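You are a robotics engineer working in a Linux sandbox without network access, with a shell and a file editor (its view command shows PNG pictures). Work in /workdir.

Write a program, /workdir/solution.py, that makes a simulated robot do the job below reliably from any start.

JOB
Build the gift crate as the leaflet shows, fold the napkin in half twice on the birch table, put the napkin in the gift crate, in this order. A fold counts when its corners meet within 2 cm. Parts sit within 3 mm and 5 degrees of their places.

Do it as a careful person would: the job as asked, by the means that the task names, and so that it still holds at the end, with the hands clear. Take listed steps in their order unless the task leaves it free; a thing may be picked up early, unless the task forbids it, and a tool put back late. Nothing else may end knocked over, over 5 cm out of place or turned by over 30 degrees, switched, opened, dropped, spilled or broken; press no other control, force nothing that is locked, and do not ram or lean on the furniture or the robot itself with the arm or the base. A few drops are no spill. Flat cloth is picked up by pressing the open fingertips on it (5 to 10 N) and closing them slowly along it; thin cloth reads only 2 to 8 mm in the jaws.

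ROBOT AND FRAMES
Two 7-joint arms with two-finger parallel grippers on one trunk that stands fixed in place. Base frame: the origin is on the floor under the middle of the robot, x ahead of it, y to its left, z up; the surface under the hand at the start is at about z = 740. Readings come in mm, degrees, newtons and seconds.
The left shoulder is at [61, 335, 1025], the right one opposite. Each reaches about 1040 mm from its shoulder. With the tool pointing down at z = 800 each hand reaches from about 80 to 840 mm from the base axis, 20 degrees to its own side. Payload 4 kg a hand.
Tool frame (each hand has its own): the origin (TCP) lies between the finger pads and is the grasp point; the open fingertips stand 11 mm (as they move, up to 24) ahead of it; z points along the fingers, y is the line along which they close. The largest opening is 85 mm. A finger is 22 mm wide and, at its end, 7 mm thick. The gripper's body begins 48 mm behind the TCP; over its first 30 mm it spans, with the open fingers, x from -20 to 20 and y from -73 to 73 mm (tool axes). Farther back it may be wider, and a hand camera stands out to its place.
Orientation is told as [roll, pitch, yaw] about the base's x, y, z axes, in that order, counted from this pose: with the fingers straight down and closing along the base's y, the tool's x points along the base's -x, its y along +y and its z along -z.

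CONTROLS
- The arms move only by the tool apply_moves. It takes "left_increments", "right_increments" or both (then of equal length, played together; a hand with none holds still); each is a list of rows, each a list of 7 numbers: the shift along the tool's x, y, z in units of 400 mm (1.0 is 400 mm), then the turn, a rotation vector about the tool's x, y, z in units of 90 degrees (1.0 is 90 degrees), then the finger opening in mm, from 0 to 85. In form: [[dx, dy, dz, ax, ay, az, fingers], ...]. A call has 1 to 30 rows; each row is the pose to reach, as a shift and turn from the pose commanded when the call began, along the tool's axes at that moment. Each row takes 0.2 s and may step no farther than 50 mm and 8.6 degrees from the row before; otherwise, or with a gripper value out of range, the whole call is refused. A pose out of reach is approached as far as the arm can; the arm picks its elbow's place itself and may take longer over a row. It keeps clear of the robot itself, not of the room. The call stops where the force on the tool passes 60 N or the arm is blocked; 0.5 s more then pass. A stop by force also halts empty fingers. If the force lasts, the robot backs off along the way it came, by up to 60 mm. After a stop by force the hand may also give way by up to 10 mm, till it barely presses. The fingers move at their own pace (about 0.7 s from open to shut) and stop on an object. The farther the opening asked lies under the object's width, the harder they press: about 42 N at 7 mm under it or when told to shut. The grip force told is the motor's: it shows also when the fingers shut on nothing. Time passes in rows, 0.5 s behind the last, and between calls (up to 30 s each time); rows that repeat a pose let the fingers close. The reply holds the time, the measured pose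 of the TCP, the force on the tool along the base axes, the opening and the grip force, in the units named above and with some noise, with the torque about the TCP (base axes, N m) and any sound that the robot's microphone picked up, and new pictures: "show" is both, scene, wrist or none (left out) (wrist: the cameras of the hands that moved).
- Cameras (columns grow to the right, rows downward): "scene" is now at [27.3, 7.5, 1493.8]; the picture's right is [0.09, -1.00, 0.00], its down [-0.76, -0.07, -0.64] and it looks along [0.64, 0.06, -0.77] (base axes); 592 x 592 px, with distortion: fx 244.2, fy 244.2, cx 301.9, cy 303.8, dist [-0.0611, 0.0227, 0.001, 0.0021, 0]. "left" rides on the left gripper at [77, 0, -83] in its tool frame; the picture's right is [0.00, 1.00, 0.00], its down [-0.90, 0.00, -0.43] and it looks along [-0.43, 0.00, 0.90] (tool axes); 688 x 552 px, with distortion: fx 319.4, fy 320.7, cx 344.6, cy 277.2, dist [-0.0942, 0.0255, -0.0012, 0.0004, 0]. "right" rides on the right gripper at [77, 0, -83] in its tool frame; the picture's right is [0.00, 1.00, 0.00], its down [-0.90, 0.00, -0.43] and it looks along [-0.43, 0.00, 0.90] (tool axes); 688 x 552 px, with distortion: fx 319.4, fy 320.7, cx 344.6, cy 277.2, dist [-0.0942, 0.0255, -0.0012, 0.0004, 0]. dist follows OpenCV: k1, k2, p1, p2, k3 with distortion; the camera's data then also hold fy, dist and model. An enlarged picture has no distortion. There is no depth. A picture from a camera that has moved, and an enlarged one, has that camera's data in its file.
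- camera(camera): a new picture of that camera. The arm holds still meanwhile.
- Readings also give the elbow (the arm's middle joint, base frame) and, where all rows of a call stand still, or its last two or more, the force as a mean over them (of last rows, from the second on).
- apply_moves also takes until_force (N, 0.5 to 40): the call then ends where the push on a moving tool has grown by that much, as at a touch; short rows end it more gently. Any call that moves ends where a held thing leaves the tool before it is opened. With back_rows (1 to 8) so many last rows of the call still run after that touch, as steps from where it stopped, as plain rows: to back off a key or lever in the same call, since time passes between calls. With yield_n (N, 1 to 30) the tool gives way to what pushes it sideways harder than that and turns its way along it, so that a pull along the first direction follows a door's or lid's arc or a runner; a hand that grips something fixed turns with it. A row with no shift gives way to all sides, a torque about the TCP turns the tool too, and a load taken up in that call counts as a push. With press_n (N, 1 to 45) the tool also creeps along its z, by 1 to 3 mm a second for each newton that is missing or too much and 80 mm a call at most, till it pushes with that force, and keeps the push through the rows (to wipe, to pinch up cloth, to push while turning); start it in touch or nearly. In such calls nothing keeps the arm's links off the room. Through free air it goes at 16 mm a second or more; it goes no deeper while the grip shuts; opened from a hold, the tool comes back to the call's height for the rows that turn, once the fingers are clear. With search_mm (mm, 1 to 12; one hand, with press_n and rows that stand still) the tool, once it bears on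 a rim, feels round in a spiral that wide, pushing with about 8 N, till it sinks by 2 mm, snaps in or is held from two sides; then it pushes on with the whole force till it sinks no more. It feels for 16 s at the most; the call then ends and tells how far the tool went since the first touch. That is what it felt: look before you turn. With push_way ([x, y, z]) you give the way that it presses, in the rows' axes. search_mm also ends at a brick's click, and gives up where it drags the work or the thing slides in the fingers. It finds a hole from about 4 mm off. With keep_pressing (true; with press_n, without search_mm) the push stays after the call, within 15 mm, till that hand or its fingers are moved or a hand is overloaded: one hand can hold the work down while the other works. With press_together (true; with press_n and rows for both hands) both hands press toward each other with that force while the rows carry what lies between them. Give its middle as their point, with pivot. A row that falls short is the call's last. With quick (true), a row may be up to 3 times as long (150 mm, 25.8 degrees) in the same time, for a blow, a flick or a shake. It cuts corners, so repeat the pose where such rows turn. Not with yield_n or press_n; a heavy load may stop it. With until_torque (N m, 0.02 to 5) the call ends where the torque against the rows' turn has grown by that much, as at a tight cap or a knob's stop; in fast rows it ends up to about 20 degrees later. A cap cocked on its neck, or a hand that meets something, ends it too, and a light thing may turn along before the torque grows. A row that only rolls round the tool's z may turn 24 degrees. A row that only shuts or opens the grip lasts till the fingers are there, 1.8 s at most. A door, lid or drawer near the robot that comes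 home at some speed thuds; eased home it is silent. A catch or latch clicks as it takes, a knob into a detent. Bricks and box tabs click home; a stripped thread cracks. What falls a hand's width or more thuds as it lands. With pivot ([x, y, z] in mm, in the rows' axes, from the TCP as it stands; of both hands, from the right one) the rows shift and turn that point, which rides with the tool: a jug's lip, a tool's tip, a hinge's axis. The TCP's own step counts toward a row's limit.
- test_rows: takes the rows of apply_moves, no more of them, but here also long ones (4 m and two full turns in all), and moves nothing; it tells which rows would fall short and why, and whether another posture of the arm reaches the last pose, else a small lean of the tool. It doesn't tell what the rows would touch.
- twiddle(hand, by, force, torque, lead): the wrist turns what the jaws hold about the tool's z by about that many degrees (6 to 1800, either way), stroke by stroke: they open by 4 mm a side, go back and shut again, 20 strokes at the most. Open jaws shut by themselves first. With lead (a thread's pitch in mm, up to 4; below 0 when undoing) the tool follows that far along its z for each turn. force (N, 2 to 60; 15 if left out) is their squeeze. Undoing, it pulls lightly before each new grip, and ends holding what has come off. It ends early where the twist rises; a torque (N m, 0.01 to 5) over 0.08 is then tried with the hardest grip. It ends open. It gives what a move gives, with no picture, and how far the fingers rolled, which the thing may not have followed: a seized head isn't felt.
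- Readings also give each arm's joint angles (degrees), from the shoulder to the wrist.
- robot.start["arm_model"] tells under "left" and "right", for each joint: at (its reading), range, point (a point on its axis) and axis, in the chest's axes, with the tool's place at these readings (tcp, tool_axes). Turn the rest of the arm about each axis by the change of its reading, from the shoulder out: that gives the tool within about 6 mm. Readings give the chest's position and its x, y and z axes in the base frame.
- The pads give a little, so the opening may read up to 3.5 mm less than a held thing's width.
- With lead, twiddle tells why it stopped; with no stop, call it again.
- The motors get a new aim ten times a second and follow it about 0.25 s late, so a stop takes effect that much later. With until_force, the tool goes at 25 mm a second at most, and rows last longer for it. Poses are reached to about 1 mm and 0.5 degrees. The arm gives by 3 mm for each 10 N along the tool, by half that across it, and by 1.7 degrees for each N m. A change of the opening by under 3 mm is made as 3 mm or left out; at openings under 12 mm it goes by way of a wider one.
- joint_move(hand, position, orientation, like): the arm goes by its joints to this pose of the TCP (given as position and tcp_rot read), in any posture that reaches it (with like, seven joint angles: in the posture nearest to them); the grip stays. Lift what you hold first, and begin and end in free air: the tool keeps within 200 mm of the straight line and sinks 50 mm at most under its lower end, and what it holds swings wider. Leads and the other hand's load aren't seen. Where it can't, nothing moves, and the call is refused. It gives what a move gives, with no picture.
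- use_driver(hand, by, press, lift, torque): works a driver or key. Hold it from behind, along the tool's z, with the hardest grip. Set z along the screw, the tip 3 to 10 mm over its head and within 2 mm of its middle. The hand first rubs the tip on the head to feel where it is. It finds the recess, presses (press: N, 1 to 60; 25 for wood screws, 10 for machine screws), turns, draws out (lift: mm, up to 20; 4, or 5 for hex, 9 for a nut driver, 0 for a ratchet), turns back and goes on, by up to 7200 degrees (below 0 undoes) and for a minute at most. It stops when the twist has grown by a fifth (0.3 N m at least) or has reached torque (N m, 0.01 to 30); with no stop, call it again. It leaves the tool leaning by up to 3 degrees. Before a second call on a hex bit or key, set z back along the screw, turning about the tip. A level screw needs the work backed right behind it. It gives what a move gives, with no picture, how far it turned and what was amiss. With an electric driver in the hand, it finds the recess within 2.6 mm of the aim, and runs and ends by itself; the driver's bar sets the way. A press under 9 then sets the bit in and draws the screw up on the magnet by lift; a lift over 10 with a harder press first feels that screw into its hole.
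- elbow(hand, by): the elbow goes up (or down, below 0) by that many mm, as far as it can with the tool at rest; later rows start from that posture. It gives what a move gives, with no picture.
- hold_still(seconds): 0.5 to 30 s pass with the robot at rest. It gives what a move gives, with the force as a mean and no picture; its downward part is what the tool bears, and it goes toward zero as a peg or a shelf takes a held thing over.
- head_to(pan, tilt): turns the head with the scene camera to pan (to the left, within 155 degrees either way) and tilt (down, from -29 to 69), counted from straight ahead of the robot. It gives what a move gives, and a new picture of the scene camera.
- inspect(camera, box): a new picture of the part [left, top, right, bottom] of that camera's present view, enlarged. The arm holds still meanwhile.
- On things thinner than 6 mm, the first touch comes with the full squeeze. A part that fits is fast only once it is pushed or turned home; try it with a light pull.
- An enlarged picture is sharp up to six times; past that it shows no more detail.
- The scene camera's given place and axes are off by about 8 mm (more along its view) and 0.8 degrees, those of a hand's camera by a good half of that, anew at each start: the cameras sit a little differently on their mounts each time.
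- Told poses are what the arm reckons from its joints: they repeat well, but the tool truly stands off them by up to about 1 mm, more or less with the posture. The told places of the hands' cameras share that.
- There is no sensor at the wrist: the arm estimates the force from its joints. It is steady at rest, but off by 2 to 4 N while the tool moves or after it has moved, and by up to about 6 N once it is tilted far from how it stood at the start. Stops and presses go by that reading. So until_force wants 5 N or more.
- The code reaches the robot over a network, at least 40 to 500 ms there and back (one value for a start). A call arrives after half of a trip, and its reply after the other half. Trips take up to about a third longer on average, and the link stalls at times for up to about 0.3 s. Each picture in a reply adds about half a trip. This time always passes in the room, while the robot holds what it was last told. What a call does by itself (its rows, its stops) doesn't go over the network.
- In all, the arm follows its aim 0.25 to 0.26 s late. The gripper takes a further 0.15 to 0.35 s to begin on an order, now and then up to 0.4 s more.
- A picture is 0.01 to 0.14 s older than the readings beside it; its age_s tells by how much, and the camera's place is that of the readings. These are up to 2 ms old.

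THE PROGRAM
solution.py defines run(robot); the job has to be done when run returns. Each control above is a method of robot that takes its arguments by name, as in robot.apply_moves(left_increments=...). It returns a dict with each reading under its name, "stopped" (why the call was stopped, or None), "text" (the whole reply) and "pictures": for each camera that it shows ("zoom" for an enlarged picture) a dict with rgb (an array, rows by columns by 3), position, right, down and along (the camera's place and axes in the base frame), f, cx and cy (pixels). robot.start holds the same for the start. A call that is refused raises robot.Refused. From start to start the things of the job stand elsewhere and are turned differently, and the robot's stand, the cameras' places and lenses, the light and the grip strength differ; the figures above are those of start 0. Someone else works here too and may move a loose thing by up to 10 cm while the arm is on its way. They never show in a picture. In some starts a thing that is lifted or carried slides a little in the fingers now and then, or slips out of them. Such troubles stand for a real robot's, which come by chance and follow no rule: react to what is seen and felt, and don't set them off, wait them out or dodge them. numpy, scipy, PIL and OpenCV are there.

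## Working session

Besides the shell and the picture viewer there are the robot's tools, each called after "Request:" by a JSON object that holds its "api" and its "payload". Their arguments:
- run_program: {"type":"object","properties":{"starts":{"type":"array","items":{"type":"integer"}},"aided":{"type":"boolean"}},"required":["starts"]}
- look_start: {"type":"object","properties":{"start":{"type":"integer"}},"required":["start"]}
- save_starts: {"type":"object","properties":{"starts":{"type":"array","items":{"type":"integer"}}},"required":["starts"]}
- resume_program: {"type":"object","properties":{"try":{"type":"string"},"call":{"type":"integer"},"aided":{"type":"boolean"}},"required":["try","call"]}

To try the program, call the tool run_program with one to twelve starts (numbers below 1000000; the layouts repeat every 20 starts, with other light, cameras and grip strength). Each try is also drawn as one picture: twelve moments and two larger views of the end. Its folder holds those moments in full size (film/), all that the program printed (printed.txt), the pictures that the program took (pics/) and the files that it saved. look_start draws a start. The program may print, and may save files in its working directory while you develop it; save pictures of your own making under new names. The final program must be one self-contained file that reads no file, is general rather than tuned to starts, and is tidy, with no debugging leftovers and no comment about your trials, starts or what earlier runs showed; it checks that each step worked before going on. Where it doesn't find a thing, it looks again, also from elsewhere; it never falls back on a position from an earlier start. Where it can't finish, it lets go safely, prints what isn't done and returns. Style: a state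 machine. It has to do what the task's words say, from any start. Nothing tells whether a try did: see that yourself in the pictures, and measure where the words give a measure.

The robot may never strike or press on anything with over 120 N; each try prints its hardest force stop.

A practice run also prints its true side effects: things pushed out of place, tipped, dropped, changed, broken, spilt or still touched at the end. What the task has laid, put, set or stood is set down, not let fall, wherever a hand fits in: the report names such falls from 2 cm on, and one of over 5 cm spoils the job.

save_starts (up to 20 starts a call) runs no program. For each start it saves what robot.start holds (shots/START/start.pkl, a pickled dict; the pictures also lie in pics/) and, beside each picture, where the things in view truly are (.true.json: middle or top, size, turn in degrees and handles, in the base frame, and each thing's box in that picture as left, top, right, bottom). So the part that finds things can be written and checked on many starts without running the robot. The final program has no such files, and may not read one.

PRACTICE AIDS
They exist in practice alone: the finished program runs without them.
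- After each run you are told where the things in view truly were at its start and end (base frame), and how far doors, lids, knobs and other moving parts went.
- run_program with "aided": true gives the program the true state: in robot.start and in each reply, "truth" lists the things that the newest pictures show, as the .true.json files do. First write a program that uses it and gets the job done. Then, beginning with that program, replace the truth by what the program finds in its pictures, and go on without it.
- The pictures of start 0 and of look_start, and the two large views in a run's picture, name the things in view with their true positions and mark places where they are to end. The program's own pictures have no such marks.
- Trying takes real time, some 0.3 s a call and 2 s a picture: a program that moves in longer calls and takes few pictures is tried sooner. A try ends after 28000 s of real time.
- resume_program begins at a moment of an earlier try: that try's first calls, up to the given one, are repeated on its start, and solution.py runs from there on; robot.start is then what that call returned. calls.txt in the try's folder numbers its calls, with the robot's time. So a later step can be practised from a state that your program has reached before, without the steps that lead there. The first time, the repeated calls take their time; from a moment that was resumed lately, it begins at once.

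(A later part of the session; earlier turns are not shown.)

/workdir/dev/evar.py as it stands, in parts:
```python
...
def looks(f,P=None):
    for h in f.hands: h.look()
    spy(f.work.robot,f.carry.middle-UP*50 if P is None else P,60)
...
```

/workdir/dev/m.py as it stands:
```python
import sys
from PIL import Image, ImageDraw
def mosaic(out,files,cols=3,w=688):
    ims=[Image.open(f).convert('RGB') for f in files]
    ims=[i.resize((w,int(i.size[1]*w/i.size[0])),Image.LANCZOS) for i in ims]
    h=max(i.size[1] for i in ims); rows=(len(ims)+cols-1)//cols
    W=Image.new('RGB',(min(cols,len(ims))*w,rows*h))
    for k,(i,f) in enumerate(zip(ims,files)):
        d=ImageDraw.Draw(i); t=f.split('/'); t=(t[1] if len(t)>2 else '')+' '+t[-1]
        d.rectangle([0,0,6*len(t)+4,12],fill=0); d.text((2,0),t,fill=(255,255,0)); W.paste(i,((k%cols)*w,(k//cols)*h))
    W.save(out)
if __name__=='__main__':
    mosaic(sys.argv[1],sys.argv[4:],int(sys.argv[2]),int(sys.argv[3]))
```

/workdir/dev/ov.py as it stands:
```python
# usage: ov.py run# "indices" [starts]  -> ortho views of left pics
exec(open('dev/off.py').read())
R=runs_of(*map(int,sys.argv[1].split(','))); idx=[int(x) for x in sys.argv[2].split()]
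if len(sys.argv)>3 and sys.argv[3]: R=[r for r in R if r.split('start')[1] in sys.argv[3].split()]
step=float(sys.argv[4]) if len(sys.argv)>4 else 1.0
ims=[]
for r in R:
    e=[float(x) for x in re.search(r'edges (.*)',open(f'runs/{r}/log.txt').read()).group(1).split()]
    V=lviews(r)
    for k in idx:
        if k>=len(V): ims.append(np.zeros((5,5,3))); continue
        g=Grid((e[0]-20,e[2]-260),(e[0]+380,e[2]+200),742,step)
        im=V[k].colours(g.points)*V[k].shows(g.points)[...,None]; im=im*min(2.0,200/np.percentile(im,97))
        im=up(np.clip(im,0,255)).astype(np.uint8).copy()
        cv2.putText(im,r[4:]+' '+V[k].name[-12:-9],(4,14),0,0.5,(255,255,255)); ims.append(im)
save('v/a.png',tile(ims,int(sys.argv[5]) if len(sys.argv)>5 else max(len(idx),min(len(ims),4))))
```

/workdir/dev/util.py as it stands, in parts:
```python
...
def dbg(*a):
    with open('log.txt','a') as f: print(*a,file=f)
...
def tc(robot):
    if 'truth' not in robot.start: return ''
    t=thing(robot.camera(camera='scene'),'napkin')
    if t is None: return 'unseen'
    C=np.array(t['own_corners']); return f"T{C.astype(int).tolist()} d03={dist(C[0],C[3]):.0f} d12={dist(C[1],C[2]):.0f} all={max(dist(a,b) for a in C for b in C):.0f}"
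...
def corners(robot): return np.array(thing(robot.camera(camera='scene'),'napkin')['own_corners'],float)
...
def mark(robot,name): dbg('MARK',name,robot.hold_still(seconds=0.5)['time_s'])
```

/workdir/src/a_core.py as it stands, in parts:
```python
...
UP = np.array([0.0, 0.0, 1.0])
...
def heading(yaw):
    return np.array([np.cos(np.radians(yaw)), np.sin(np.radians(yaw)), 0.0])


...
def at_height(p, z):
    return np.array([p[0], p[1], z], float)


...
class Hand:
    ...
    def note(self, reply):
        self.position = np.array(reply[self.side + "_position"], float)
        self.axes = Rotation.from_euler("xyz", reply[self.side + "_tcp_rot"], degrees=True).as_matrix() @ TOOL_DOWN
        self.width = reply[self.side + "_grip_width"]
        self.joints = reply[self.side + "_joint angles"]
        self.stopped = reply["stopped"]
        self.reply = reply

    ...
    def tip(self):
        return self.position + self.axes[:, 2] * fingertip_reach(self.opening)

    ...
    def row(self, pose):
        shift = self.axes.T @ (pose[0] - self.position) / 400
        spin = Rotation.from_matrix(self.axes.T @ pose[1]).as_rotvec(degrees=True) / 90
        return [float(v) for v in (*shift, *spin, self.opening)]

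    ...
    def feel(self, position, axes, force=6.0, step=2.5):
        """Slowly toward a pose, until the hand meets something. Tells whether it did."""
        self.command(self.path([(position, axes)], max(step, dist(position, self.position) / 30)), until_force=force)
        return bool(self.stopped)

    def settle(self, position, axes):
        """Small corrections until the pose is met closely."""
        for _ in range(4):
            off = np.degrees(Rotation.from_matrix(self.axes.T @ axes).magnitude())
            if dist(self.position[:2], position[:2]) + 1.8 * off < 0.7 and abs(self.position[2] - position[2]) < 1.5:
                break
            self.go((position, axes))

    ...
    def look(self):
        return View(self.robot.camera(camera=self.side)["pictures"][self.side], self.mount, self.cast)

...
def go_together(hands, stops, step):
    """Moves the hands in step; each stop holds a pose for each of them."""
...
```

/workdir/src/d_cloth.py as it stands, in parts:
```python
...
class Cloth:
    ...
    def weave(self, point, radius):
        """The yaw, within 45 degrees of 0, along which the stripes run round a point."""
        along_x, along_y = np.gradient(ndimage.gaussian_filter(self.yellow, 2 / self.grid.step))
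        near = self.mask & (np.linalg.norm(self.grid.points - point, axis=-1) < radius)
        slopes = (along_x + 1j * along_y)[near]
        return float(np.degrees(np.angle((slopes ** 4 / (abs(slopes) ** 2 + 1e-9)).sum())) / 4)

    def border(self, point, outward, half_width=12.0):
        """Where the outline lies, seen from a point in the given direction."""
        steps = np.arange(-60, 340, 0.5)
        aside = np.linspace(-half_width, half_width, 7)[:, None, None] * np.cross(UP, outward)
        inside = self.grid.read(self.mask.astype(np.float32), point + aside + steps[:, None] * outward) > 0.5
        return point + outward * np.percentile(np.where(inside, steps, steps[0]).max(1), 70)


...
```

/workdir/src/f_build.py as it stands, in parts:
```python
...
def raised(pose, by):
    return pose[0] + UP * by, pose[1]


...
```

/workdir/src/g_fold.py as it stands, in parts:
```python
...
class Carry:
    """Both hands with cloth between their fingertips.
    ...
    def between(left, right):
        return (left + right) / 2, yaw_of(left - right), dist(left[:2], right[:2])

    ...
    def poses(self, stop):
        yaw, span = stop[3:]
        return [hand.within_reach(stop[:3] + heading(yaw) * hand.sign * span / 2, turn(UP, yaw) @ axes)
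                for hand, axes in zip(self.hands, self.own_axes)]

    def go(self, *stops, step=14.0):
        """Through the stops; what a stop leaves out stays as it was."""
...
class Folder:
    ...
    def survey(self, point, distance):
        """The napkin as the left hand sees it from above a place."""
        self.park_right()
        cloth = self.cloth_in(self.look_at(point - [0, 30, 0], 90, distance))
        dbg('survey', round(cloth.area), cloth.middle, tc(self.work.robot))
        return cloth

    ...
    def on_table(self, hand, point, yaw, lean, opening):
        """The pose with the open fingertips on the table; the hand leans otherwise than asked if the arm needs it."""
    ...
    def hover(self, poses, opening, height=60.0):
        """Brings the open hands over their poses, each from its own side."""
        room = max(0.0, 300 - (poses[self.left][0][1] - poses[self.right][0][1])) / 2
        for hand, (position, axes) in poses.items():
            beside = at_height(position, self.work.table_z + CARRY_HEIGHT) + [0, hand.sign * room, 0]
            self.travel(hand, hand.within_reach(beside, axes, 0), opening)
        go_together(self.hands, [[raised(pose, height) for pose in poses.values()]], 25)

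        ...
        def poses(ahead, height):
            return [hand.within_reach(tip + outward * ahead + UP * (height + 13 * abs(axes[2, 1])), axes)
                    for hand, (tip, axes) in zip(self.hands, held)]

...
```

Request:
{"api": "run_program", "payload": {"starts": [143,144,145,157,152,158], "aided": true}}

```text
start 143: the program ran to its end; ended at 100 s after 47 calls; force stops 0; side effects: none; picture: runs/080_start143/film.png
truly, at the start (base frame, mm): gift crate middle [391.0, -134.0, 770.0], turned -84.0 degrees; purple slat middle [248.0, -418.0, 752.0], turned -90.0 degrees; purple slat middle [284.0, -420.0, 752.0], turned -90.0 degrees; orange slat middle [461.0, -418.0, 752.0], turned -90.0 degrees; orange slat middle [497.0, -420.0, 752.0], turned -90.0 degrees; purple slat middle [319.0, -422.0, 752.0], turned -90.0 degrees; purple slat middle [355.0, -418.0, 752.0], turned -90.0 degrees; orange slat middle [532.0, -422.0, 752.0], turned -90.0 degrees; orange slat middle [685.0, -449.0, 744.0], turned -71.0 degrees; purple slat middle [390.0, -420.0, 752.0], turned -90.0 degrees; purple slat middle [426.0, -422.0, 752.0], turned -90.0 degrees; napkin middle [671.0, 365.0, 759.0], its own corners [[601.0, 463.0, 745.0], [585.0, 281.0, 756.0], [739.0, 264.0, 745.0], [760.0, 444.0, 745.0]], 30% lying open; birch table top [498.0, 0.0, 740.0], turned -90.0 degrees; gift crate top [391.0, -134.0, 751.0], turned -84.0 degrees; crate leaflet middle [649.0, -48.0, 873.0], turned -90.0 degrees; slat board middle [408.0, -420.0, 744.0], turned -90.0 degrees
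truly, at the end (base frame, mm): gift crate middle [391.0, -134.0, 770.0], turned -84.0 degrees; purple slat middle [248.0, -418.0, 752.0], turned -90.0 degrees; purple slat middle [284.0, -420.0, 752.0], turned -90.0 degrees; orange slat middle [461.0, -418.0, 752.0], turned -90.0 degrees; orange slat middle [497.0, -420.0, 752.0], turned -90.0 degrees; purple slat middle [319.0, -422.0, 752.0], turned -90.0 degrees; purple slat middle [355.0, -418.0, 752.0], turned -90.0 degrees; orange slat middle [532.0, -422.0, 752.0], turned -90.0 degrees; orange slat middle [685.0, -449.0, 744.0], turned -71.0 degrees; purple slat middle [390.0, -420.0, 752.0], turned -90.0 degrees; purple slat middle [426.0, -422.0, 752.0], turned -90.0 degrees; napkin middle [389.0, 299.0, 741.0], its own corners [[225.0, 452.0, 745.0], [227.0, 143.0, 741.0], [544.0, 143.0, 742.0], [540.0, 461.0, 741.0]], 98% lying open; birch table top [498.0, 0.0, 740.0], turned -90.0 degrees; gift crate top [391.0, -134.0, 751.0], turned -84.0 degrees; crate leaflet middle [649.0, -48.0, 873.0], turned -90.0 degrees; slat board middle [408.0, -420.0, 744.0], turned -90.0 degrees

start 144: the program ran to its end; ended at 104 s after 47 calls; force stops 0; side effects: none; picture: runs/080_start144/film.png
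truly, at the start (base frame, mm): gift crate middle [381.0, -111.0, 770.0], turned -106.0 degrees; purple slat middle [248.0, -418.0, 752.0], turned -90.0 degrees; purple slat middle [284.0, -420.0, 752.0], turned -90.0 degrees; orange slat middle [461.0, -418.0, 752.0], turned -90.0 degrees; orange slat middle [497.0, -420.0, 752.0], turned -90.0 degrees; purple slat middle [319.0, -422.0, 752.0], turned -90.0 degrees; purple slat middle [355.0, -418.0, 752.0], turned -90.0 degrees; orange slat middle [532.0, -422.0, 752.0], turned -90.0 degrees; orange slat middle [673.0, -349.0, 749.0], turned -20.0 degrees; purple slat middle [390.0, -420.0, 752.0], turned -90.0 degrees; purple slat middle [426.0, -422.0, 752.0], turned -90.0 degrees; napkin middle [589.0, 286.0, 759.0], its own corners [[514.0, 380.0, 745.0], [508.0, 198.0, 756.0], [662.0, 189.0, 745.0], [674.0, 370.0, 745.0]], 30% lying open; birch table top [498.0, 0.0, 740.0], turned -90.0 degrees; gift crate top [381.0, -111.0, 751.0], turned -106.0 degrees; crate leaflet middle [676.0, -49.0, 873.0], turned -89.0 degrees; slat board middle [408.0, -420.0, 744.0], turned -90.0 degrees
truly, at the end (base frame, mm): gift crate middle [381.0, -111.0, 770.0], turned -106.0 degrees; purple slat middle [248.0, -418.0, 752.0], turned -90.0 degrees; purple slat middle [284.0, -420.0, 752.0], turned -90.0 degrees; orange slat middle [461.0, -418.0, 752.0], turned -90.0 degrees; orange slat middle [497.0, -420.0, 752.0], turned -90.0 degrees; purple slat middle [319.0, -422.0, 752.0], turned -90.0 degrees; purple slat middle [355.0, -418.0, 752.0], turned -90.0 degrees; orange slat middle [532.0, -422.0, 752.0], turned -90.0 degrees; orange slat middle [673.0, -349.0, 749.0], turned -20.0 degrees; purple slat middle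 [390.0, -420.0, 752.0], turned -90.0 degrees; purple slat middle [426.0, -422.0, 752.0], turned -90.0 degrees; napkin middle [387.0, 301.0, 744.0], its own corners [[226.0, 461.0, 745.0], [257.0, 163.0, 742.0], [538.0, 141.0, 744.0], [542.0, 445.0, 741.0]], 88% lying open; birch table top [498.0, 0.0, 740.0], turned -90.0 degrees; gift crate top [381.0, -111.0, 751.0], turned -106.0 degrees; crate leaflet middle [676.0, -49.0, 873.0], turned -89.0 degrees; slat board middle [408.0, -420.0, 744.0], turned -90.0 degrees

start 145: the program ran to its end; ended at 72 s after 24 calls; force stops 1, the hardest at 74 N; side effects: none; picture: runs/080_start145/film.png
truly, at the start (base frame, mm): gift crate middle [404.0, -109.0, 770.0], turned -85.0 degrees; purple slat middle [240.0, -425.0, 752.0], turned -89.0 degrees; purple slat middle [276.0, -426.0, 752.0], turned -89.0 degrees; orange slat middle [453.0, -420.0, 752.0], turned -89.0 degrees; orange slat middle [513.0, -470.0, 752.0], turned -94.0 degrees; purple slat middle [311.0, -427.0, 752.0], turned -89.0 degrees; purple slat middle [347.0, -422.0, 752.0], turned -89.0 degrees; orange slat middle [696.0, -446.0, 744.0], turned -106.0 degrees; orange slat middle [560.0, -417.0, 752.0], turned -89.0 degrees; purple slat middle [382.0, -423.0, 752.0], turned -89.0 degrees; purple slat middle [418.0, -425.0, 752.0], turned -89.0 degrees; napkin middle [629.0, 319.0, 759.0], its own corners [[518.0, 365.0, 745.0], [601.0, 203.0, 756.0], [740.0, 269.0, 745.0], [663.0, 433.0, 745.0]], 30% lying open; birch table top [498.0, 0.0, 740.0], turned -90.0 degrees; gift crate top [404.0, -109.0, 751.0], turned -85.0 degrees; slat board middle [400.0, -423.0, 744.0], turned -89.0 degrees; crate leaflet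 middle [654.0, -58.0, 873.0], turned -88.0 degrees
truly, at the end (base frame, mm): gift crate middle [404.0, -109.0, 770.0], turned -85.0 degrees; purple slat middle [240.0, -425.0, 752.0], turned -89.0 degrees; purple slat middle [276.0, -426.0, 752.0], turned -89.0 degrees; orange slat middle [453.0, -420.0, 752.0], turned -89.0 degrees; orange slat middle [513.0, -470.0, 752.0], turned -94.0 degrees; purple slat middle [311.0, -427.0, 752.0], turned -89.0 degrees; purple slat middle [347.0, -422.0, 752.0], turned -89.0 degrees; orange slat middle [560.0, -417.0, 752.0], turned -89.0 degrees; purple slat middle [382.0, -423.0, 752.0], turned -89.0 degrees; purple slat middle [418.0, -425.0, 752.0], turned -89.0 degrees; napkin middle [393.0, 306.0, 749.0], its own corners [[411.0, 368.0, 744.0], [341.0, 243.0, 741.0], [511.0, 185.0, 742.0], [542.0, 404.0, 741.0]], 53% lying open; birch table top [498.0, 0.0, 740.0], turned -90.0 degrees; gift crate top [404.0, -109.0, 751.0], turned -85.0 degrees; napkin tray middle [631.0, 319.0, 748.0], turned -62.0 degrees; crate leaflet middle [654.0, -58.0, 873.0], turned -88.0 degrees

start 157: the program ran to its end; ended at 69 s after 22 calls; force stops 0; side effects: none; picture: runs/080_start157/film.png
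truly, at the start (base frame, mm): gift crate middle [406.0, -103.0, 770.0], turned -93.0 degrees; purple slat middle [252.0, -412.0, 752.0], turned -90.0 degrees; purple slat middle [287.0, -414.0, 752.0], turned -90.0 degrees; orange slat middle [465.0, -413.0, 752.0], turned -90.0 degrees; orange slat middle [500.0, -415.0, 752.0], turned -90.0 degrees; purple slat middle [323.0, -416.0, 752.0], turned -90.0 degrees; purple slat middle [358.0, -412.0, 752.0], turned -90.0 degrees; orange slat middle [536.0, -417.0, 752.0], turned -90.0 degrees; orange slat middle [571.0, -413.0, 752.0], turned -90.0 degrees; purple slat middle [394.0, -414.0, 752.0], turned -90.0 degrees; purple slat middle [429.0, -417.0, 752.0], turned -90.0 degrees; napkin middle [630.0, 402.0, 759.0], its own corners [[590.0, 515.0, 745.0], [524.0, 346.0, 756.0], [666.0, 286.0, 745.0], [737.0, 453.0, 745.0]], 30% lying open; birch table top [498.0, 0.0, 740.0], turned -90.0 degrees; gift crate top [406.0, -103.0, 751.0], turned -93.0 degrees; slat board middle [412.0, -414.0, 744.0], turned -90.0 degrees; crate leaflet middle [646.0, -44.0, 873.0], turned -89.0 degrees
truly, at the end (base frame, mm): gift crate middle [406.0, -103.0, 770.0], turned -93.0 degrees; orange slat middle [465.0, -413.0, 752.0], turned -90.0 degrees; orange slat middle [500.0, -415.0, 752.0], turned -90.0 degrees; purple slat middle [323.0, -416.0, 752.0], turned -90.0 degrees; purple slat middle [358.0, -412.0, 752.0], turned -90.0 degrees; orange slat middle [536.0, -417.0, 752.0], turned -90.0 degrees; orange slat middle [571.0, -413.0, 752.0], turned -90.0 degrees; purple slat middle [394.0, -414.0, 752.0], turned -90.0 degrees; purple slat middle [429.0, -417.0, 752.0], turned -90.0 degrees; napkin middle [386.0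, 316.0, 747.0], its own corners [[389.0, 464.0, 741.0], [373.0, 293.0, 741.0], [490.0, 259.0, 741.0], [560.0, 399.0, 755.0]], 56% lying open; birch table top [498.0, 0.0, 740.0], turned -90.0 degrees; gift crate top [406.0, -103.0, 751.0], turned -93.0 degrees; napkin tray middle [631.0, 400.0, 748.0], turned -111.0 degrees; crate leaflet middle [646.0, -44.0, 873.0], turned -89.0 degrees

start 152: the program ran to its end; ended at 109 s after 48 calls; force stops 0; side effects: none; picture: runs/080_start152/film.png
truly, at the start (base frame, mm): gift crate middle [473.0, -202.0, 770.0], turned -87.0 degrees; purple slat middle [287.0, -407.0, 752.0], turned -96.0 degrees; purple slat middle [334.0, -470.0, 752.0], turned -90.0 degrees; orange slat middle [762.0, -470.0, 744.0], turned 105.0 degrees; orange slat middle [547.0, -470.0, 752.0], turned -90.0 degrees; purple slat middle [369.0, -472.0, 752.0], turned -90.0 degrees; purple slat middle [405.0, -468.0, 752.0], turned -90.0 degrees; orange slat middle [582.0, -472.0, 752.0], turned -90.0 degrees; orange slat middle [618.0, -468.0, 752.0], turned -90.0 degrees; purple slat middle [440.0, -470.0, 752.0], turned -90.0 degrees; purple slat middle [476.0, -472.0, 752.0], turned -90.0 degrees; napkin middle [661.0, 291.0, 759.0], its own corners [[573.0, 373.0, 745.0], [594.0, 192.0, 756.0], [748.0, 205.0, 745.0], [732.0, 386.0, 745.0]], 30% lying open; birch table top [548.0, -50.0, 740.0], turned -90.0 degrees; gift crate top [473.0, -202.0, 751.0], turned -87.0 degrees; slat board middle [458.0, -470.0, 744.0], turned -90.0 degrees; crate leaflet middle [723.0, -96.0, 873.0], turned -92.0 degrees
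truly, at the end (base frame, mm): gift crate middle [473.0, -202.0, 770.0], turned -87.0 degrees; purple slat middle [287.0, -407.0, 752.0], turned -96.0 degrees; purple slat middle [334.0, -470.0, 752.0], turned -90.0 degrees; orange slat middle [762.0, -470.0, 744.0], turned 105.0 degrees; orange slat middle [547.0, -470.0, 752.0], turned -90.0 degrees; purple slat middle [369.0, -472.0, 752.0], turned -90.0 degrees; purple slat middle [405.0, -468.0, 752.0], turned -90.0 degrees; orange slat middle [582.0, -472.0, 752.0], turned -90.0 degrees; orange slat middle [618.0, -468.0, 752.0], turned -90.0 degrees; purple slat middle [440.0, -470.0, 752.0], turned -90.0 degrees; purple slat middle [476.0, -472.0, 752.0], turned -90.0 degrees; napkin middle [409.0, 249.0, 741.0], its own corners [[243.0, 400.0, 742.0], [251.0, 93.0, 741.0], [563.0, 93.0, 742.0], [558.0, 412.0, 741.0]], 96% lying open; birch table top [548.0, -50.0, 740.0], turned -90.0 degrees; gift crate top [473.0, -202.0, 751.0], turned -87.0 degrees; slat board middle [458.0, -470.0, 744.0], turned -90.0 degrees; napkin tray middle [663.0, 290.0, 748.0], turned -83.0 degrees

start 158: the program ran to its end; ended at 113 s after 48 calls; force stops 0; side effects: none; picture: runs/080_start158/film.png
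truly, at the start (base frame, mm): gift crate middle [508.0, -194.0, 770.0], turned -94.0 degrees; purple slat middle [347.0, -391.0, 752.0], turned 92.0 degrees; purple slat middle [384.0, -470.0, 752.0], turned -90.0 degrees; orange slat middle [561.0, -468.0, 752.0], turned -90.0 degrees; orange slat middle [597.0, -470.0, 752.0], turned -90.0 degrees; purple slat middle [419.0, -472.0, 752.0], turned -90.0 degrees; purple slat middle [455.0, -468.0, 752.0], turned -90.0 degrees; orange slat middle [632.0, -472.0, 752.0], turned -90.0 degrees; orange slat middle [668.0, -468.0, 752.0], turned -90.0 degrees; purple slat middle [490.0, -470.0, 752.0], turned -90.0 degrees; purple slat middle [526.0, -472.0, 752.0], turned -90.0 degrees; napkin middle [756.0, 280.0, 759.0], its own corners [[660.0, 352.0, 745.0], [700.0, 174.0, 756.0], [851.0, 204.0, 745.0], [817.0, 382.0, 745.0]], 30% lying open; birch table top [598.0, -50.0, 740.0], turned -90.0 degrees; gift crate top [508.0, -194.0, 751.0], turned -94.0 degrees; slat board middle [508.0, -470.0, 744.0], turned -90.0 degrees; crate leaflet middle [766.0, -102.0, 873.0], turned -94.0 degrees
truly, at the end (base frame, mm): gift crate middle [508.0, -194.0, 770.0], turned -94.0 degrees; purple slat middle [347.0, -391.0, 752.0], turned 92.0 degrees; purple slat middle [384.0, -470.0, 752.0], turned -90.0 degrees; orange slat middle [561.0, -468.0, 752.0], turned -90.0 degrees; orange slat middle [597.0, -470.0, 752.0], turned -90.0 degrees; purple slat middle [419.0, -472.0, 752.0], turned -90.0 degrees; purple slat middle [455.0, -468.0, 752.0], turned -90.0 degrees; orange slat middle [632.0, -472.0, 752.0], turned -90.0 degrees; orange slat middle [668.0, -468.0, 752.0], turned -90.0 degrees; purple slat middle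 [490.0, -470.0, 752.0], turned -90.0 degrees; purple slat middle [526.0, -472.0, 752.0], turned -90.0 degrees; napkin middle [491.0, 249.0, 741.0], its own corners [[328.0, 398.0, 741.0], [333.0, 94.0, 741.0], [645.0, 92.0, 742.0], [641.0, 410.0, 741.0]], 96% lying open; birch table top [598.0, -50.0, 740.0], turned -90.0 degrees; gift crate top [508.0, -194.0, 751.0], turned -94.0 degrees; slat board middle [508.0, -470.0, 744.0], turned -90.0 degrees; napkin tray middle [758.0, 279.0, 748.0], turned -76.0 degrees
```

```bash
cd /workdir; rm v/a.png; bash dev/sh 80 "snatch|pulled|sides|int" 200; python3 dev/ov.py 80 "0 1 2" "" 1.5 6
```

```text
## runs/080_start143
snatch -68,14 2 [605 384 760] T[601,463|580,298,769|739,264,745|760,444,745] d03=160 d12=164 all=242
pulled 248 300 T[345,433|239,208|552,259|563,428] d03=218 d12=317 all=392
sides [256 308 317 305]
sides [315 309 317 318]
## runs/080_start144
snatch -30,66 2.5 [561 352 762] T[505,374,761|508,198,755|662,189,745|674,370,745] d03=170 d12=155 all=243
pulled 293 380 T[221,400|412,239|561,244,747|508,434] d03=289 d12=149 all=374
sides [298 296 219 256]
sides [316 300 282 304]
## runs/080_start145
snatch -48,-5 1.7 [590 292 763] T[518,365,745|596,204,760|740,269,745|663,433,745] d03=160 d12=159 all=242
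pulled 273 290 T[411,368|341,243|511,185|542,404] d03=136 d12=180 all=258
int stopped in row 13 left hand: the force on the tool passed its limit at 74 N the readings are from after the stop hand on the other arm; the commanded pose is now the measured one
int t=67 left p=[422.8 345.1 833.4] rot=[0.2,-0.1,89.7] F=[-0.2,1.4,-0.3] w=0 q=[-12,27,-13,119,10,35,82] stop=None [245,375.9,1399.9]
int t=70.4 right p=[373.1 216.7 870.1] rot=[1.3,5.6,-91.2] F=[1.9,-1.7,0.2] w=0 q=[48,51,-25,65,20,62,17] stop=stopped in row 13 left hand: the force on the tool passed its limit at 74 N the reading [
int []
int ['stopped in row 13 left hand: the force on the tool passed its limit at 74 N the readings are from after the stop hand on the other arm; the commanded pose is now the measured one']
## runs/080_start152
snatch -68,14 2.3 [593 295 760] T[573,373|585,206,767|748,205,745|732,386,745] d03=160 d12=164 all=243
pulled 298 250 T[383,368|278,157|589,193|605,333,745] d03=225 d12=313 all=371
sides [256 308 307 298]
sides [315 307 312 319]
## runs/080_start157
snatch -48,-5 1.6 [583 413 762] T[591,516,745|527,361,771|666,286,745|737,453,745] d03=159 d12=160 all=242
pulled 273 290 T[389,464|373,293|490,259|560,399,755] d03=183 d12=122 all=229
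int the arm fell short
int t=65.1 left p=[400.4 443.1 834.7] rot=[0.3,-0.1,90] F=[-0.2,1.6,-0.2] w=0 q=[-28,27,-12,120,10,35,98] stop=None [223.1,422,1402]
int t=68.6 right p=[396.2 309.2 849.2] rot=[2.7,7.6,-90.2] F=[-0.9,-15.3,14.8] w=0 q=[55,64,-22,39,20,71,20] stop=None [277.9,-23,1212]
int []
int []
## runs/080_start158
snatch -68,14 2 [687 277 760] T[660,352|689,189,769|851,204,745|817,382,745] d03=160 d12=164 all=242
pulled 348 250 T[443,370|328,159|643,167|660,362,764] d03=218 d12=315 all=390
sides [236 306 311 289]
sides [313 304 312 318]
```

View /workdir/v/a.png

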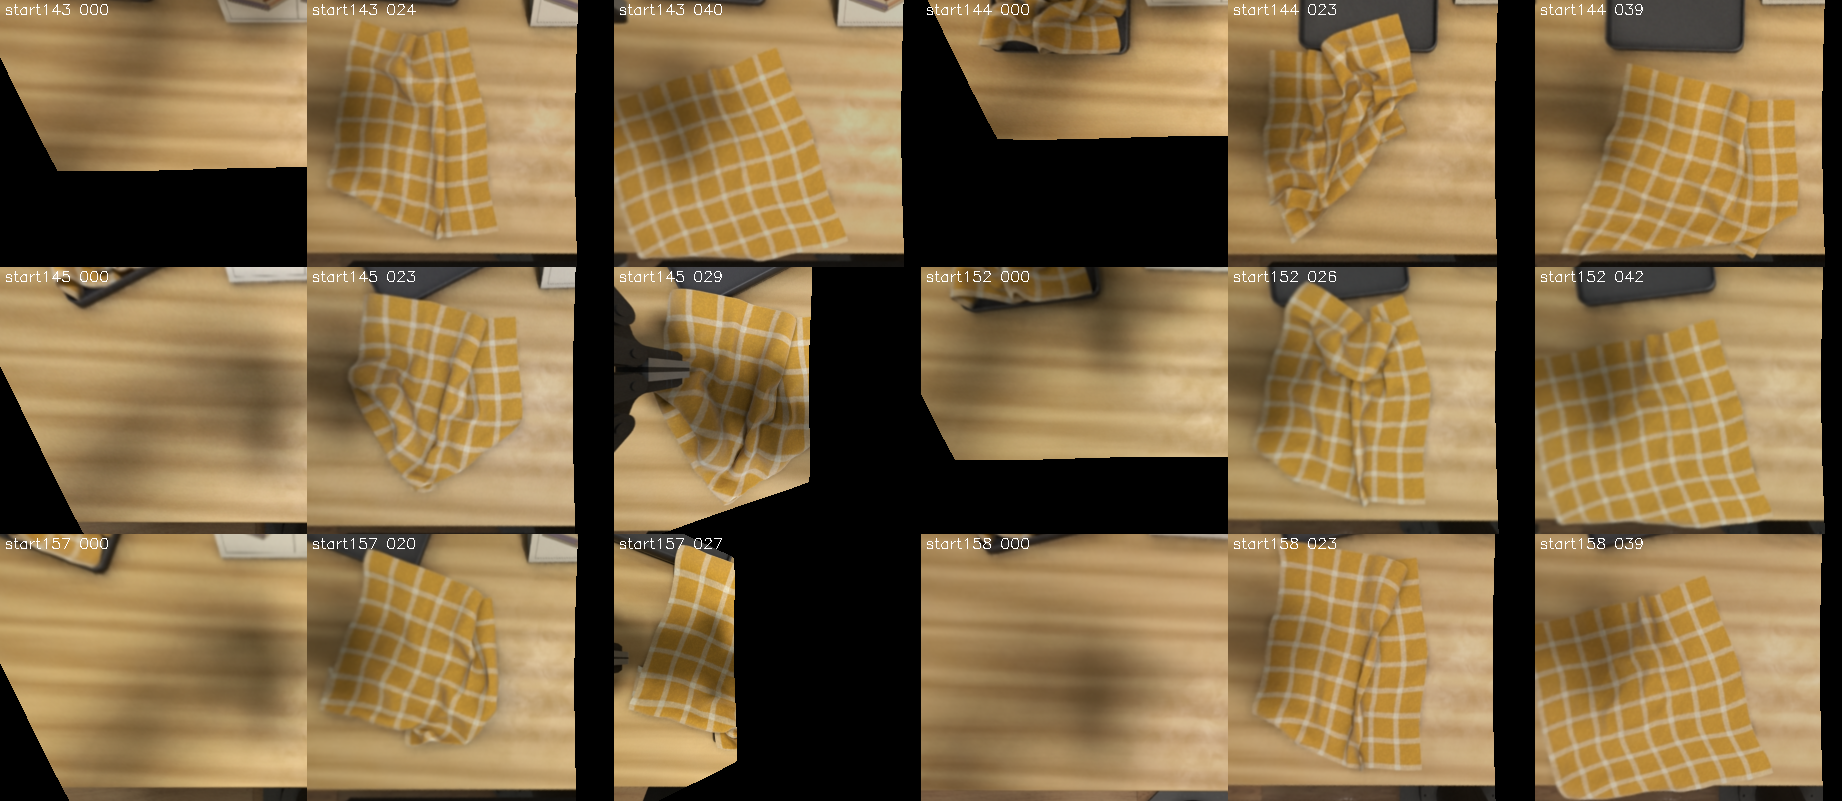

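```bash
cd /workdir; for s in 143 152 158; do grep -E "^(pulled|dragged|survey|far)" runs/080_start$s/log.txt | sed 's/array//g; s/  */ /g; s/, /,/g' | cut -c1-190; done;  python3 dev/ov.py 80 "3" "143 152 158" 0.8 3
```

```text
pulled 248.0 300.0 T[[345,433,741],[239,208,741],[552,259,742],[563,428,741]] d03=218 d12=317 all=392
survey 56481 [391.72 335.25 742. ] T[[345,433,741],[239,208,741],[552,259,742],[563,428,741]] d03=218 d12=317 all=392
far 318.0
dragged [([242.,443.,742.]),([242.,158.,741.])] T[[189,447,669],[220,145,741],[520,254,742],[428,543,741]] d03=267 d12=319 all=449
survey 76768 [343.4 338.4 742. ] T[[202,441,666],[223,143,741],[520,254,742],[424,543,741]] d03=256 d12=317 all=448
dragged [([526.,442.,741.]),([525.,159.,741.])] T[[225,452,745],[227,143,741],[544,146,743],[537,463,741]] d03=312 d12=317 all=446
survey 84454 [394.57 295.08 742. ] T[[225,452,745],[227,143,741],[544,143,742],[540,461,741]] d03=315 d12=317 all=446
pulled 298.0 250.0 T[[383,368,741],[278,157,741],[589,193,742],[605,333,745]] d03=225 d12=313 all=371
survey 60082 [440.05 265.18 742. ] T[[383,368,741],[278,157,741],[589,193,742],[605,333,745]] d03=225 d12=313 all=371
far 287.0
dragged [([281.,391.,741.]),([280.,110.,741.])] T[[236,390,678],[259,96,741],[551,184,742],[490,474,741]] d03=275 d12=305 all=443
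survey 77367 [394. 280.52 742. ] T[[253,394,668],[259,95,741],[553,185,743],[485,475,741]] d03=256 d12=307 all=442
dragged [([546.,392.,741.]),([545.,109.,741.])] T[[243,400,742],[251,93,741],[566,95,741],[557,413,741]] d03=314 d12=315 all=444
survey 88508 [421.29 242.89 742. ] T[[243,400,742],[251,93,741],[563,93,742],[558,412,741]] d03=315 d12=312 all=443
pulled 348.0 250.0 T[[443,370,741],[328,159,741],[643,167,741],[660,362,764]] d03=218 d12=315 all=390
survey 65013 [505.19 267.46 742. ] T[[443,370,741],[328,159,741],[643,167,741],[660,362,764]] d03=218 d12=315 all=390
far 318.0
dragged [([343.,392.,741.]),([342.,110.,741.])] T[[329,409,740],[320,98,741],[615,194,741],[541,472,741]] d03=221 d12=310 all=434
survey 80948 [445.61 284.12 742. ] T[[314,399,747],[323,93,741],[617,195,741],[538,473,741]] d03=236 d12=311 all=437
dragged [([627.,393.,741.]),([626.,110.,742.])] T[[328,398,741],[333,94,741],[643,93,745],[639,414,741]] d03=311 d12=310 all=443
survey 88256 [505.41 244.85 742. ] T[[328,398,741],[333,94,741],[645,92,742],[641,410,741]] d03=313 d12=312 all=441
```

View /workdir/v/a.png

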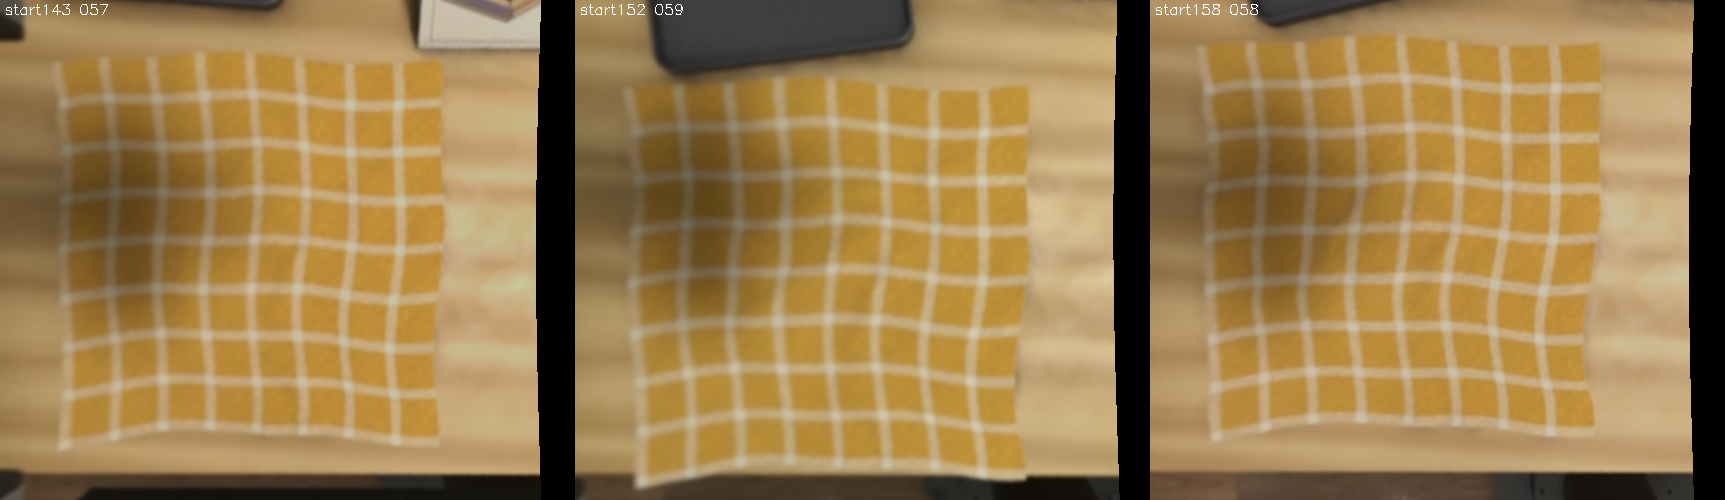

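```bash
cd /workdir; bash dev/mark 79; cat > dev/lib40.py <<'F'
def plough(f,poses,still,press=7,height=14.0):
    H=list(poses); robot=f.work.robot
    go_together(H,[[raised(p,height) for p in poses.values()]],20)
    for h,p in poses.items():
        h.settle(*raised(p,height)); h.feel(*raised(p,-8),5)
    rows={}
    for h in H:
        op=h.opening; R=[]
        for h.opening in (op,op,*np.arange(op,11,-3),12,0,0,0):
            R.append(h.row((h.position+still*(op-max(h.opening,5))/2,h.axes)))
        rows[h.side+'_increments']=R
    r=robot.apply_moves(**rows,press_n=press)
    for h in H: h.note(r)
    dbg('pinch',[h.width for h in H],[h.tip.round() for h in H],tc(robot))
def take_quarter(f,depth,op,cloth=None,ins=(18,24),press=7):
    robot=f.work.robot; C=corners(robot).mean(0)
    cloth=f.survey(at_height(C+[78,78,0],740),200); yaw=cloth.weave(cloth.middle,200); u,n=heading(yaw),heading(yaw+90)
    far,near=cloth.border(cloth.middle+n*50,u),cloth.border(cloth.middle+n*50,-u)
    pts=[cloth.border(p,n,10)+n*(op/2-depth) for p in (far-u*ins[0],near+u*ins[1])]; dbg('pinch at',np.round(pts),yaw)
    yaw=Carry.between(*pts)[1]
    P={h:f.on_table(h,p,yaw+t,l,op) for h,p,t,l in zip(f.hands,pts,(180,-180),(14,-8))}
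    f.hover(P,op); plough(f,P,-heading(yaw+90),press); [h.look() for h in f.hands]; c=f.carry=Carry(*f.hands)
    c.go((c.middle+UP*50-n*15,),(c.middle+UP*170-n*90,),step=12); dbg('up',[h.width for h in f.hands],[h.tip.round() for h in f.hands],tc(robot)); looks(f); mark(robot,'lifted')
F
cat > dev/e40a.py <<'F'
@guarded
def run(w,f,robot):
    take_quarter(f,*ARGS)
F
bash dev/var e40a "ARGS=(24,36)"
```

```text
runs/079_start123: hang=156 quarter=168 
```

Request:
{"api": "resume_program", "payload": {"try": "079_start123", "call": 168, "aided": true}}

```text
start 123: the program ran to its end; ended at 383 s after 28 calls; force stops 0; side effects: gift napkin is still touched; picture: runs/081_start123/film.png
truly, at the start (base frame, mm): gift crate middle [391.0, -134.0, 770.0], turned -84.0 degrees; purple slat middle [248.0, -418.0, 752.0], turned -90.0 degrees; purple slat middle [284.0, -420.0, 752.0], turned -90.0 degrees; orange slat middle [461.0, -418.0, 752.0], turned -90.0 degrees; orange slat middle [497.0, -420.0, 752.0], turned -90.0 degrees; purple slat middle [319.0, -422.0, 752.0], turned -90.0 degrees; purple slat middle [355.0, -418.0, 752.0], turned -90.0 degrees; orange slat middle [532.0, -422.0, 752.0], turned -90.0 degrees; orange slat middle [685.0, -449.0, 744.0], turned -71.0 degrees; purple slat middle [390.0, -420.0, 752.0], turned -90.0 degrees; purple slat middle [426.0, -422.0, 752.0], turned -90.0 degrees; napkin middle [671.0, 365.0, 759.0], its own corners [[601.0, 463.0, 745.0], [585.0, 281.0, 756.0], [739.0, 264.0, 745.0], [760.0, 444.0, 745.0]], 30% lying open; birch table top [498.0, 0.0, 740.0], turned -90.0 degrees; gift crate top [391.0, -134.0, 751.0], turned -84.0 degrees; crate leaflet middle [649.0, -48.0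, 873.0], turned -90.0 degrees; slat board middle [408.0, -420.0, 744.0], turned -90.0 degrees
truly, at the end (base frame, mm): gift crate middle [391.0, -134.0, 770.0], turned -84.0 degrees; purple slat middle [248.0, -418.0, 752.0], turned -90.0 degrees; purple slat middle [284.0, -420.0, 752.0], turned -90.0 degrees; orange slat middle [461.0, -418.0, 752.0], turned -90.0 degrees; orange slat middle [497.0, -420.0, 752.0], turned -90.0 degrees; purple slat middle [319.0, -422.0, 752.0], turned -90.0 degrees; purple slat middle [355.0, -418.0, 752.0], turned -90.0 degrees; purple slat middle [390.0, -420.0, 752.0], turned -90.0 degrees; purple slat middle [426.0, -422.0, 752.0], turned -90.0 degrees; napkin middle [447.0, 203.0, 844.0], its own corners [[359.0, 202.0, 759.0], [371.0, 180.0, 776.0], [424.0, 216.0, 746.0], [411.0, 217.0, 746.0]], 8% lying open; birch table top [498.0, 0.0, 740.0], turned -90.0 degrees; gift crate top [391.0, -134.0, 751.0], turned -84.0 degrees; napkin tray middle [672.0, 364.0, 748.0], turned -94.0 degrees; crate leaflet middle [649.0, -48.0, 873.0], turned -90.0 degrees
```

```bash
cd /workdir; bash dev/var e40a "ARGS=(42,54)"
```

```text
(no output)
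```

Request:
{"api": "resume_program", "payload": {"try": "079_start123", "call": 168, "aided": true}}

```text
start 123: the program ran to its end; ended at 384 s after 27 calls; force stops 0; side effects: gift napkin is still touched; picture: runs/082_start123/film.png
truly, at the start (base frame, mm): gift crate middle [391.0, -134.0, 770.0], turned -84.0 degrees; purple slat middle [248.0, -418.0, 752.0], turned -90.0 degrees; purple slat middle [284.0, -420.0, 752.0], turned -90.0 degrees; orange slat middle [461.0, -418.0, 752.0], turned -90.0 degrees; orange slat middle [497.0, -420.0, 752.0], turned -90.0 degrees; purple slat middle [319.0, -422.0, 752.0], turned -90.0 degrees; purple slat middle [355.0, -418.0, 752.0], turned -90.0 degrees; orange slat middle [532.0, -422.0, 752.0], turned -90.0 degrees; orange slat middle [685.0, -449.0, 744.0], turned -71.0 degrees; purple slat middle [390.0, -420.0, 752.0], turned -90.0 degrees; purple slat middle [426.0, -422.0, 752.0], turned -90.0 degrees; napkin middle [671.0, 365.0, 759.0], its own corners [[601.0, 463.0, 745.0], [585.0, 281.0, 756.0], [739.0, 264.0, 745.0], [760.0, 444.0, 745.0]], 30% lying open; birch table top [498.0, 0.0, 740.0], turned -90.0 degrees; gift crate top [391.0, -134.0, 751.0], turned -84.0 degrees; crate leaflet middle [649.0, -48.0, 873.0], turned -90.0 degrees; slat board middle [408.0, -420.0, 744.0], turned -90.0 degrees
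truly, at the end (base frame, mm): gift crate middle [391.0, -134.0, 770.0], turned -84.0 degrees; purple slat middle [248.0, -418.0, 752.0], turned -90.0 degrees; purple slat middle [284.0, -420.0, 752.0], turned -90.0 degrees; orange slat middle [461.0, -418.0, 752.0], turned -90.0 degrees; orange slat middle [497.0, -420.0, 752.0], turned -90.0 degrees; purple slat middle [319.0, -422.0, 752.0], turned -90.0 degrees; purple slat middle [355.0, -418.0, 752.0], turned -90.0 degrees; purple slat middle [390.0, -420.0, 752.0], turned -90.0 degrees; purple slat middle [426.0, -422.0, 752.0], turned -90.0 degrees; napkin middle [433.0, 183.0, 867.0], its own corners [[360.0, 191.0, 781.0], [365.0, 168.0, 789.0], [370.0, 179.0, 787.0], [361.0, 180.0, 794.0]], 6% lying open; birch table top [498.0, 0.0, 740.0], turned -90.0 degrees; gift crate top [391.0, -134.0, 751.0], turned -84.0 degrees; crate leaflet middle [649.0, -48.0, 873.0], turned -90.0 degrees; napkin tray middle [672.0, 364.0, 748.0], turned -94.0 degrees
```

```bash
cd /workdir; rm v/a.png; for r in 81 82; do bash dev/sh $r "pinch|span|hang|up|swept|laid|FOLD|int" 300; done; python3 dev/m.py v/a.png 4 420 $(for r in 81 82; do ls runs/0$r*/pics/*_left.png | tail -3;   ls runs/0$r*/pics/*_zoom.png | tail -1; done)
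```

```text
## runs/081_start123
pinch at [487 310 742]
pinch [2.8,10.4] [487,295,745|379,293] T[356,163|357,167|368,154|364,161] d03=8 d12=17 all=17
up [2.4,10] [489,204,911|380,202,909] T[359,203,759|371,180,776|424,217,746|411,217,746] d03=55 d12=71 all=71
## runs/082_start123
pinch at [488 301 742]
pinch [4,6.8] [488,277|379,277,745] T[352,169|359,167|364,160|361,167] d03=9 d12=9 all=15
up [4,4] [489,188,911|381,185,907] T[360,189,781|366,167,788|370,179,787|361,179,793] d03=16 d12=13 all=24
```

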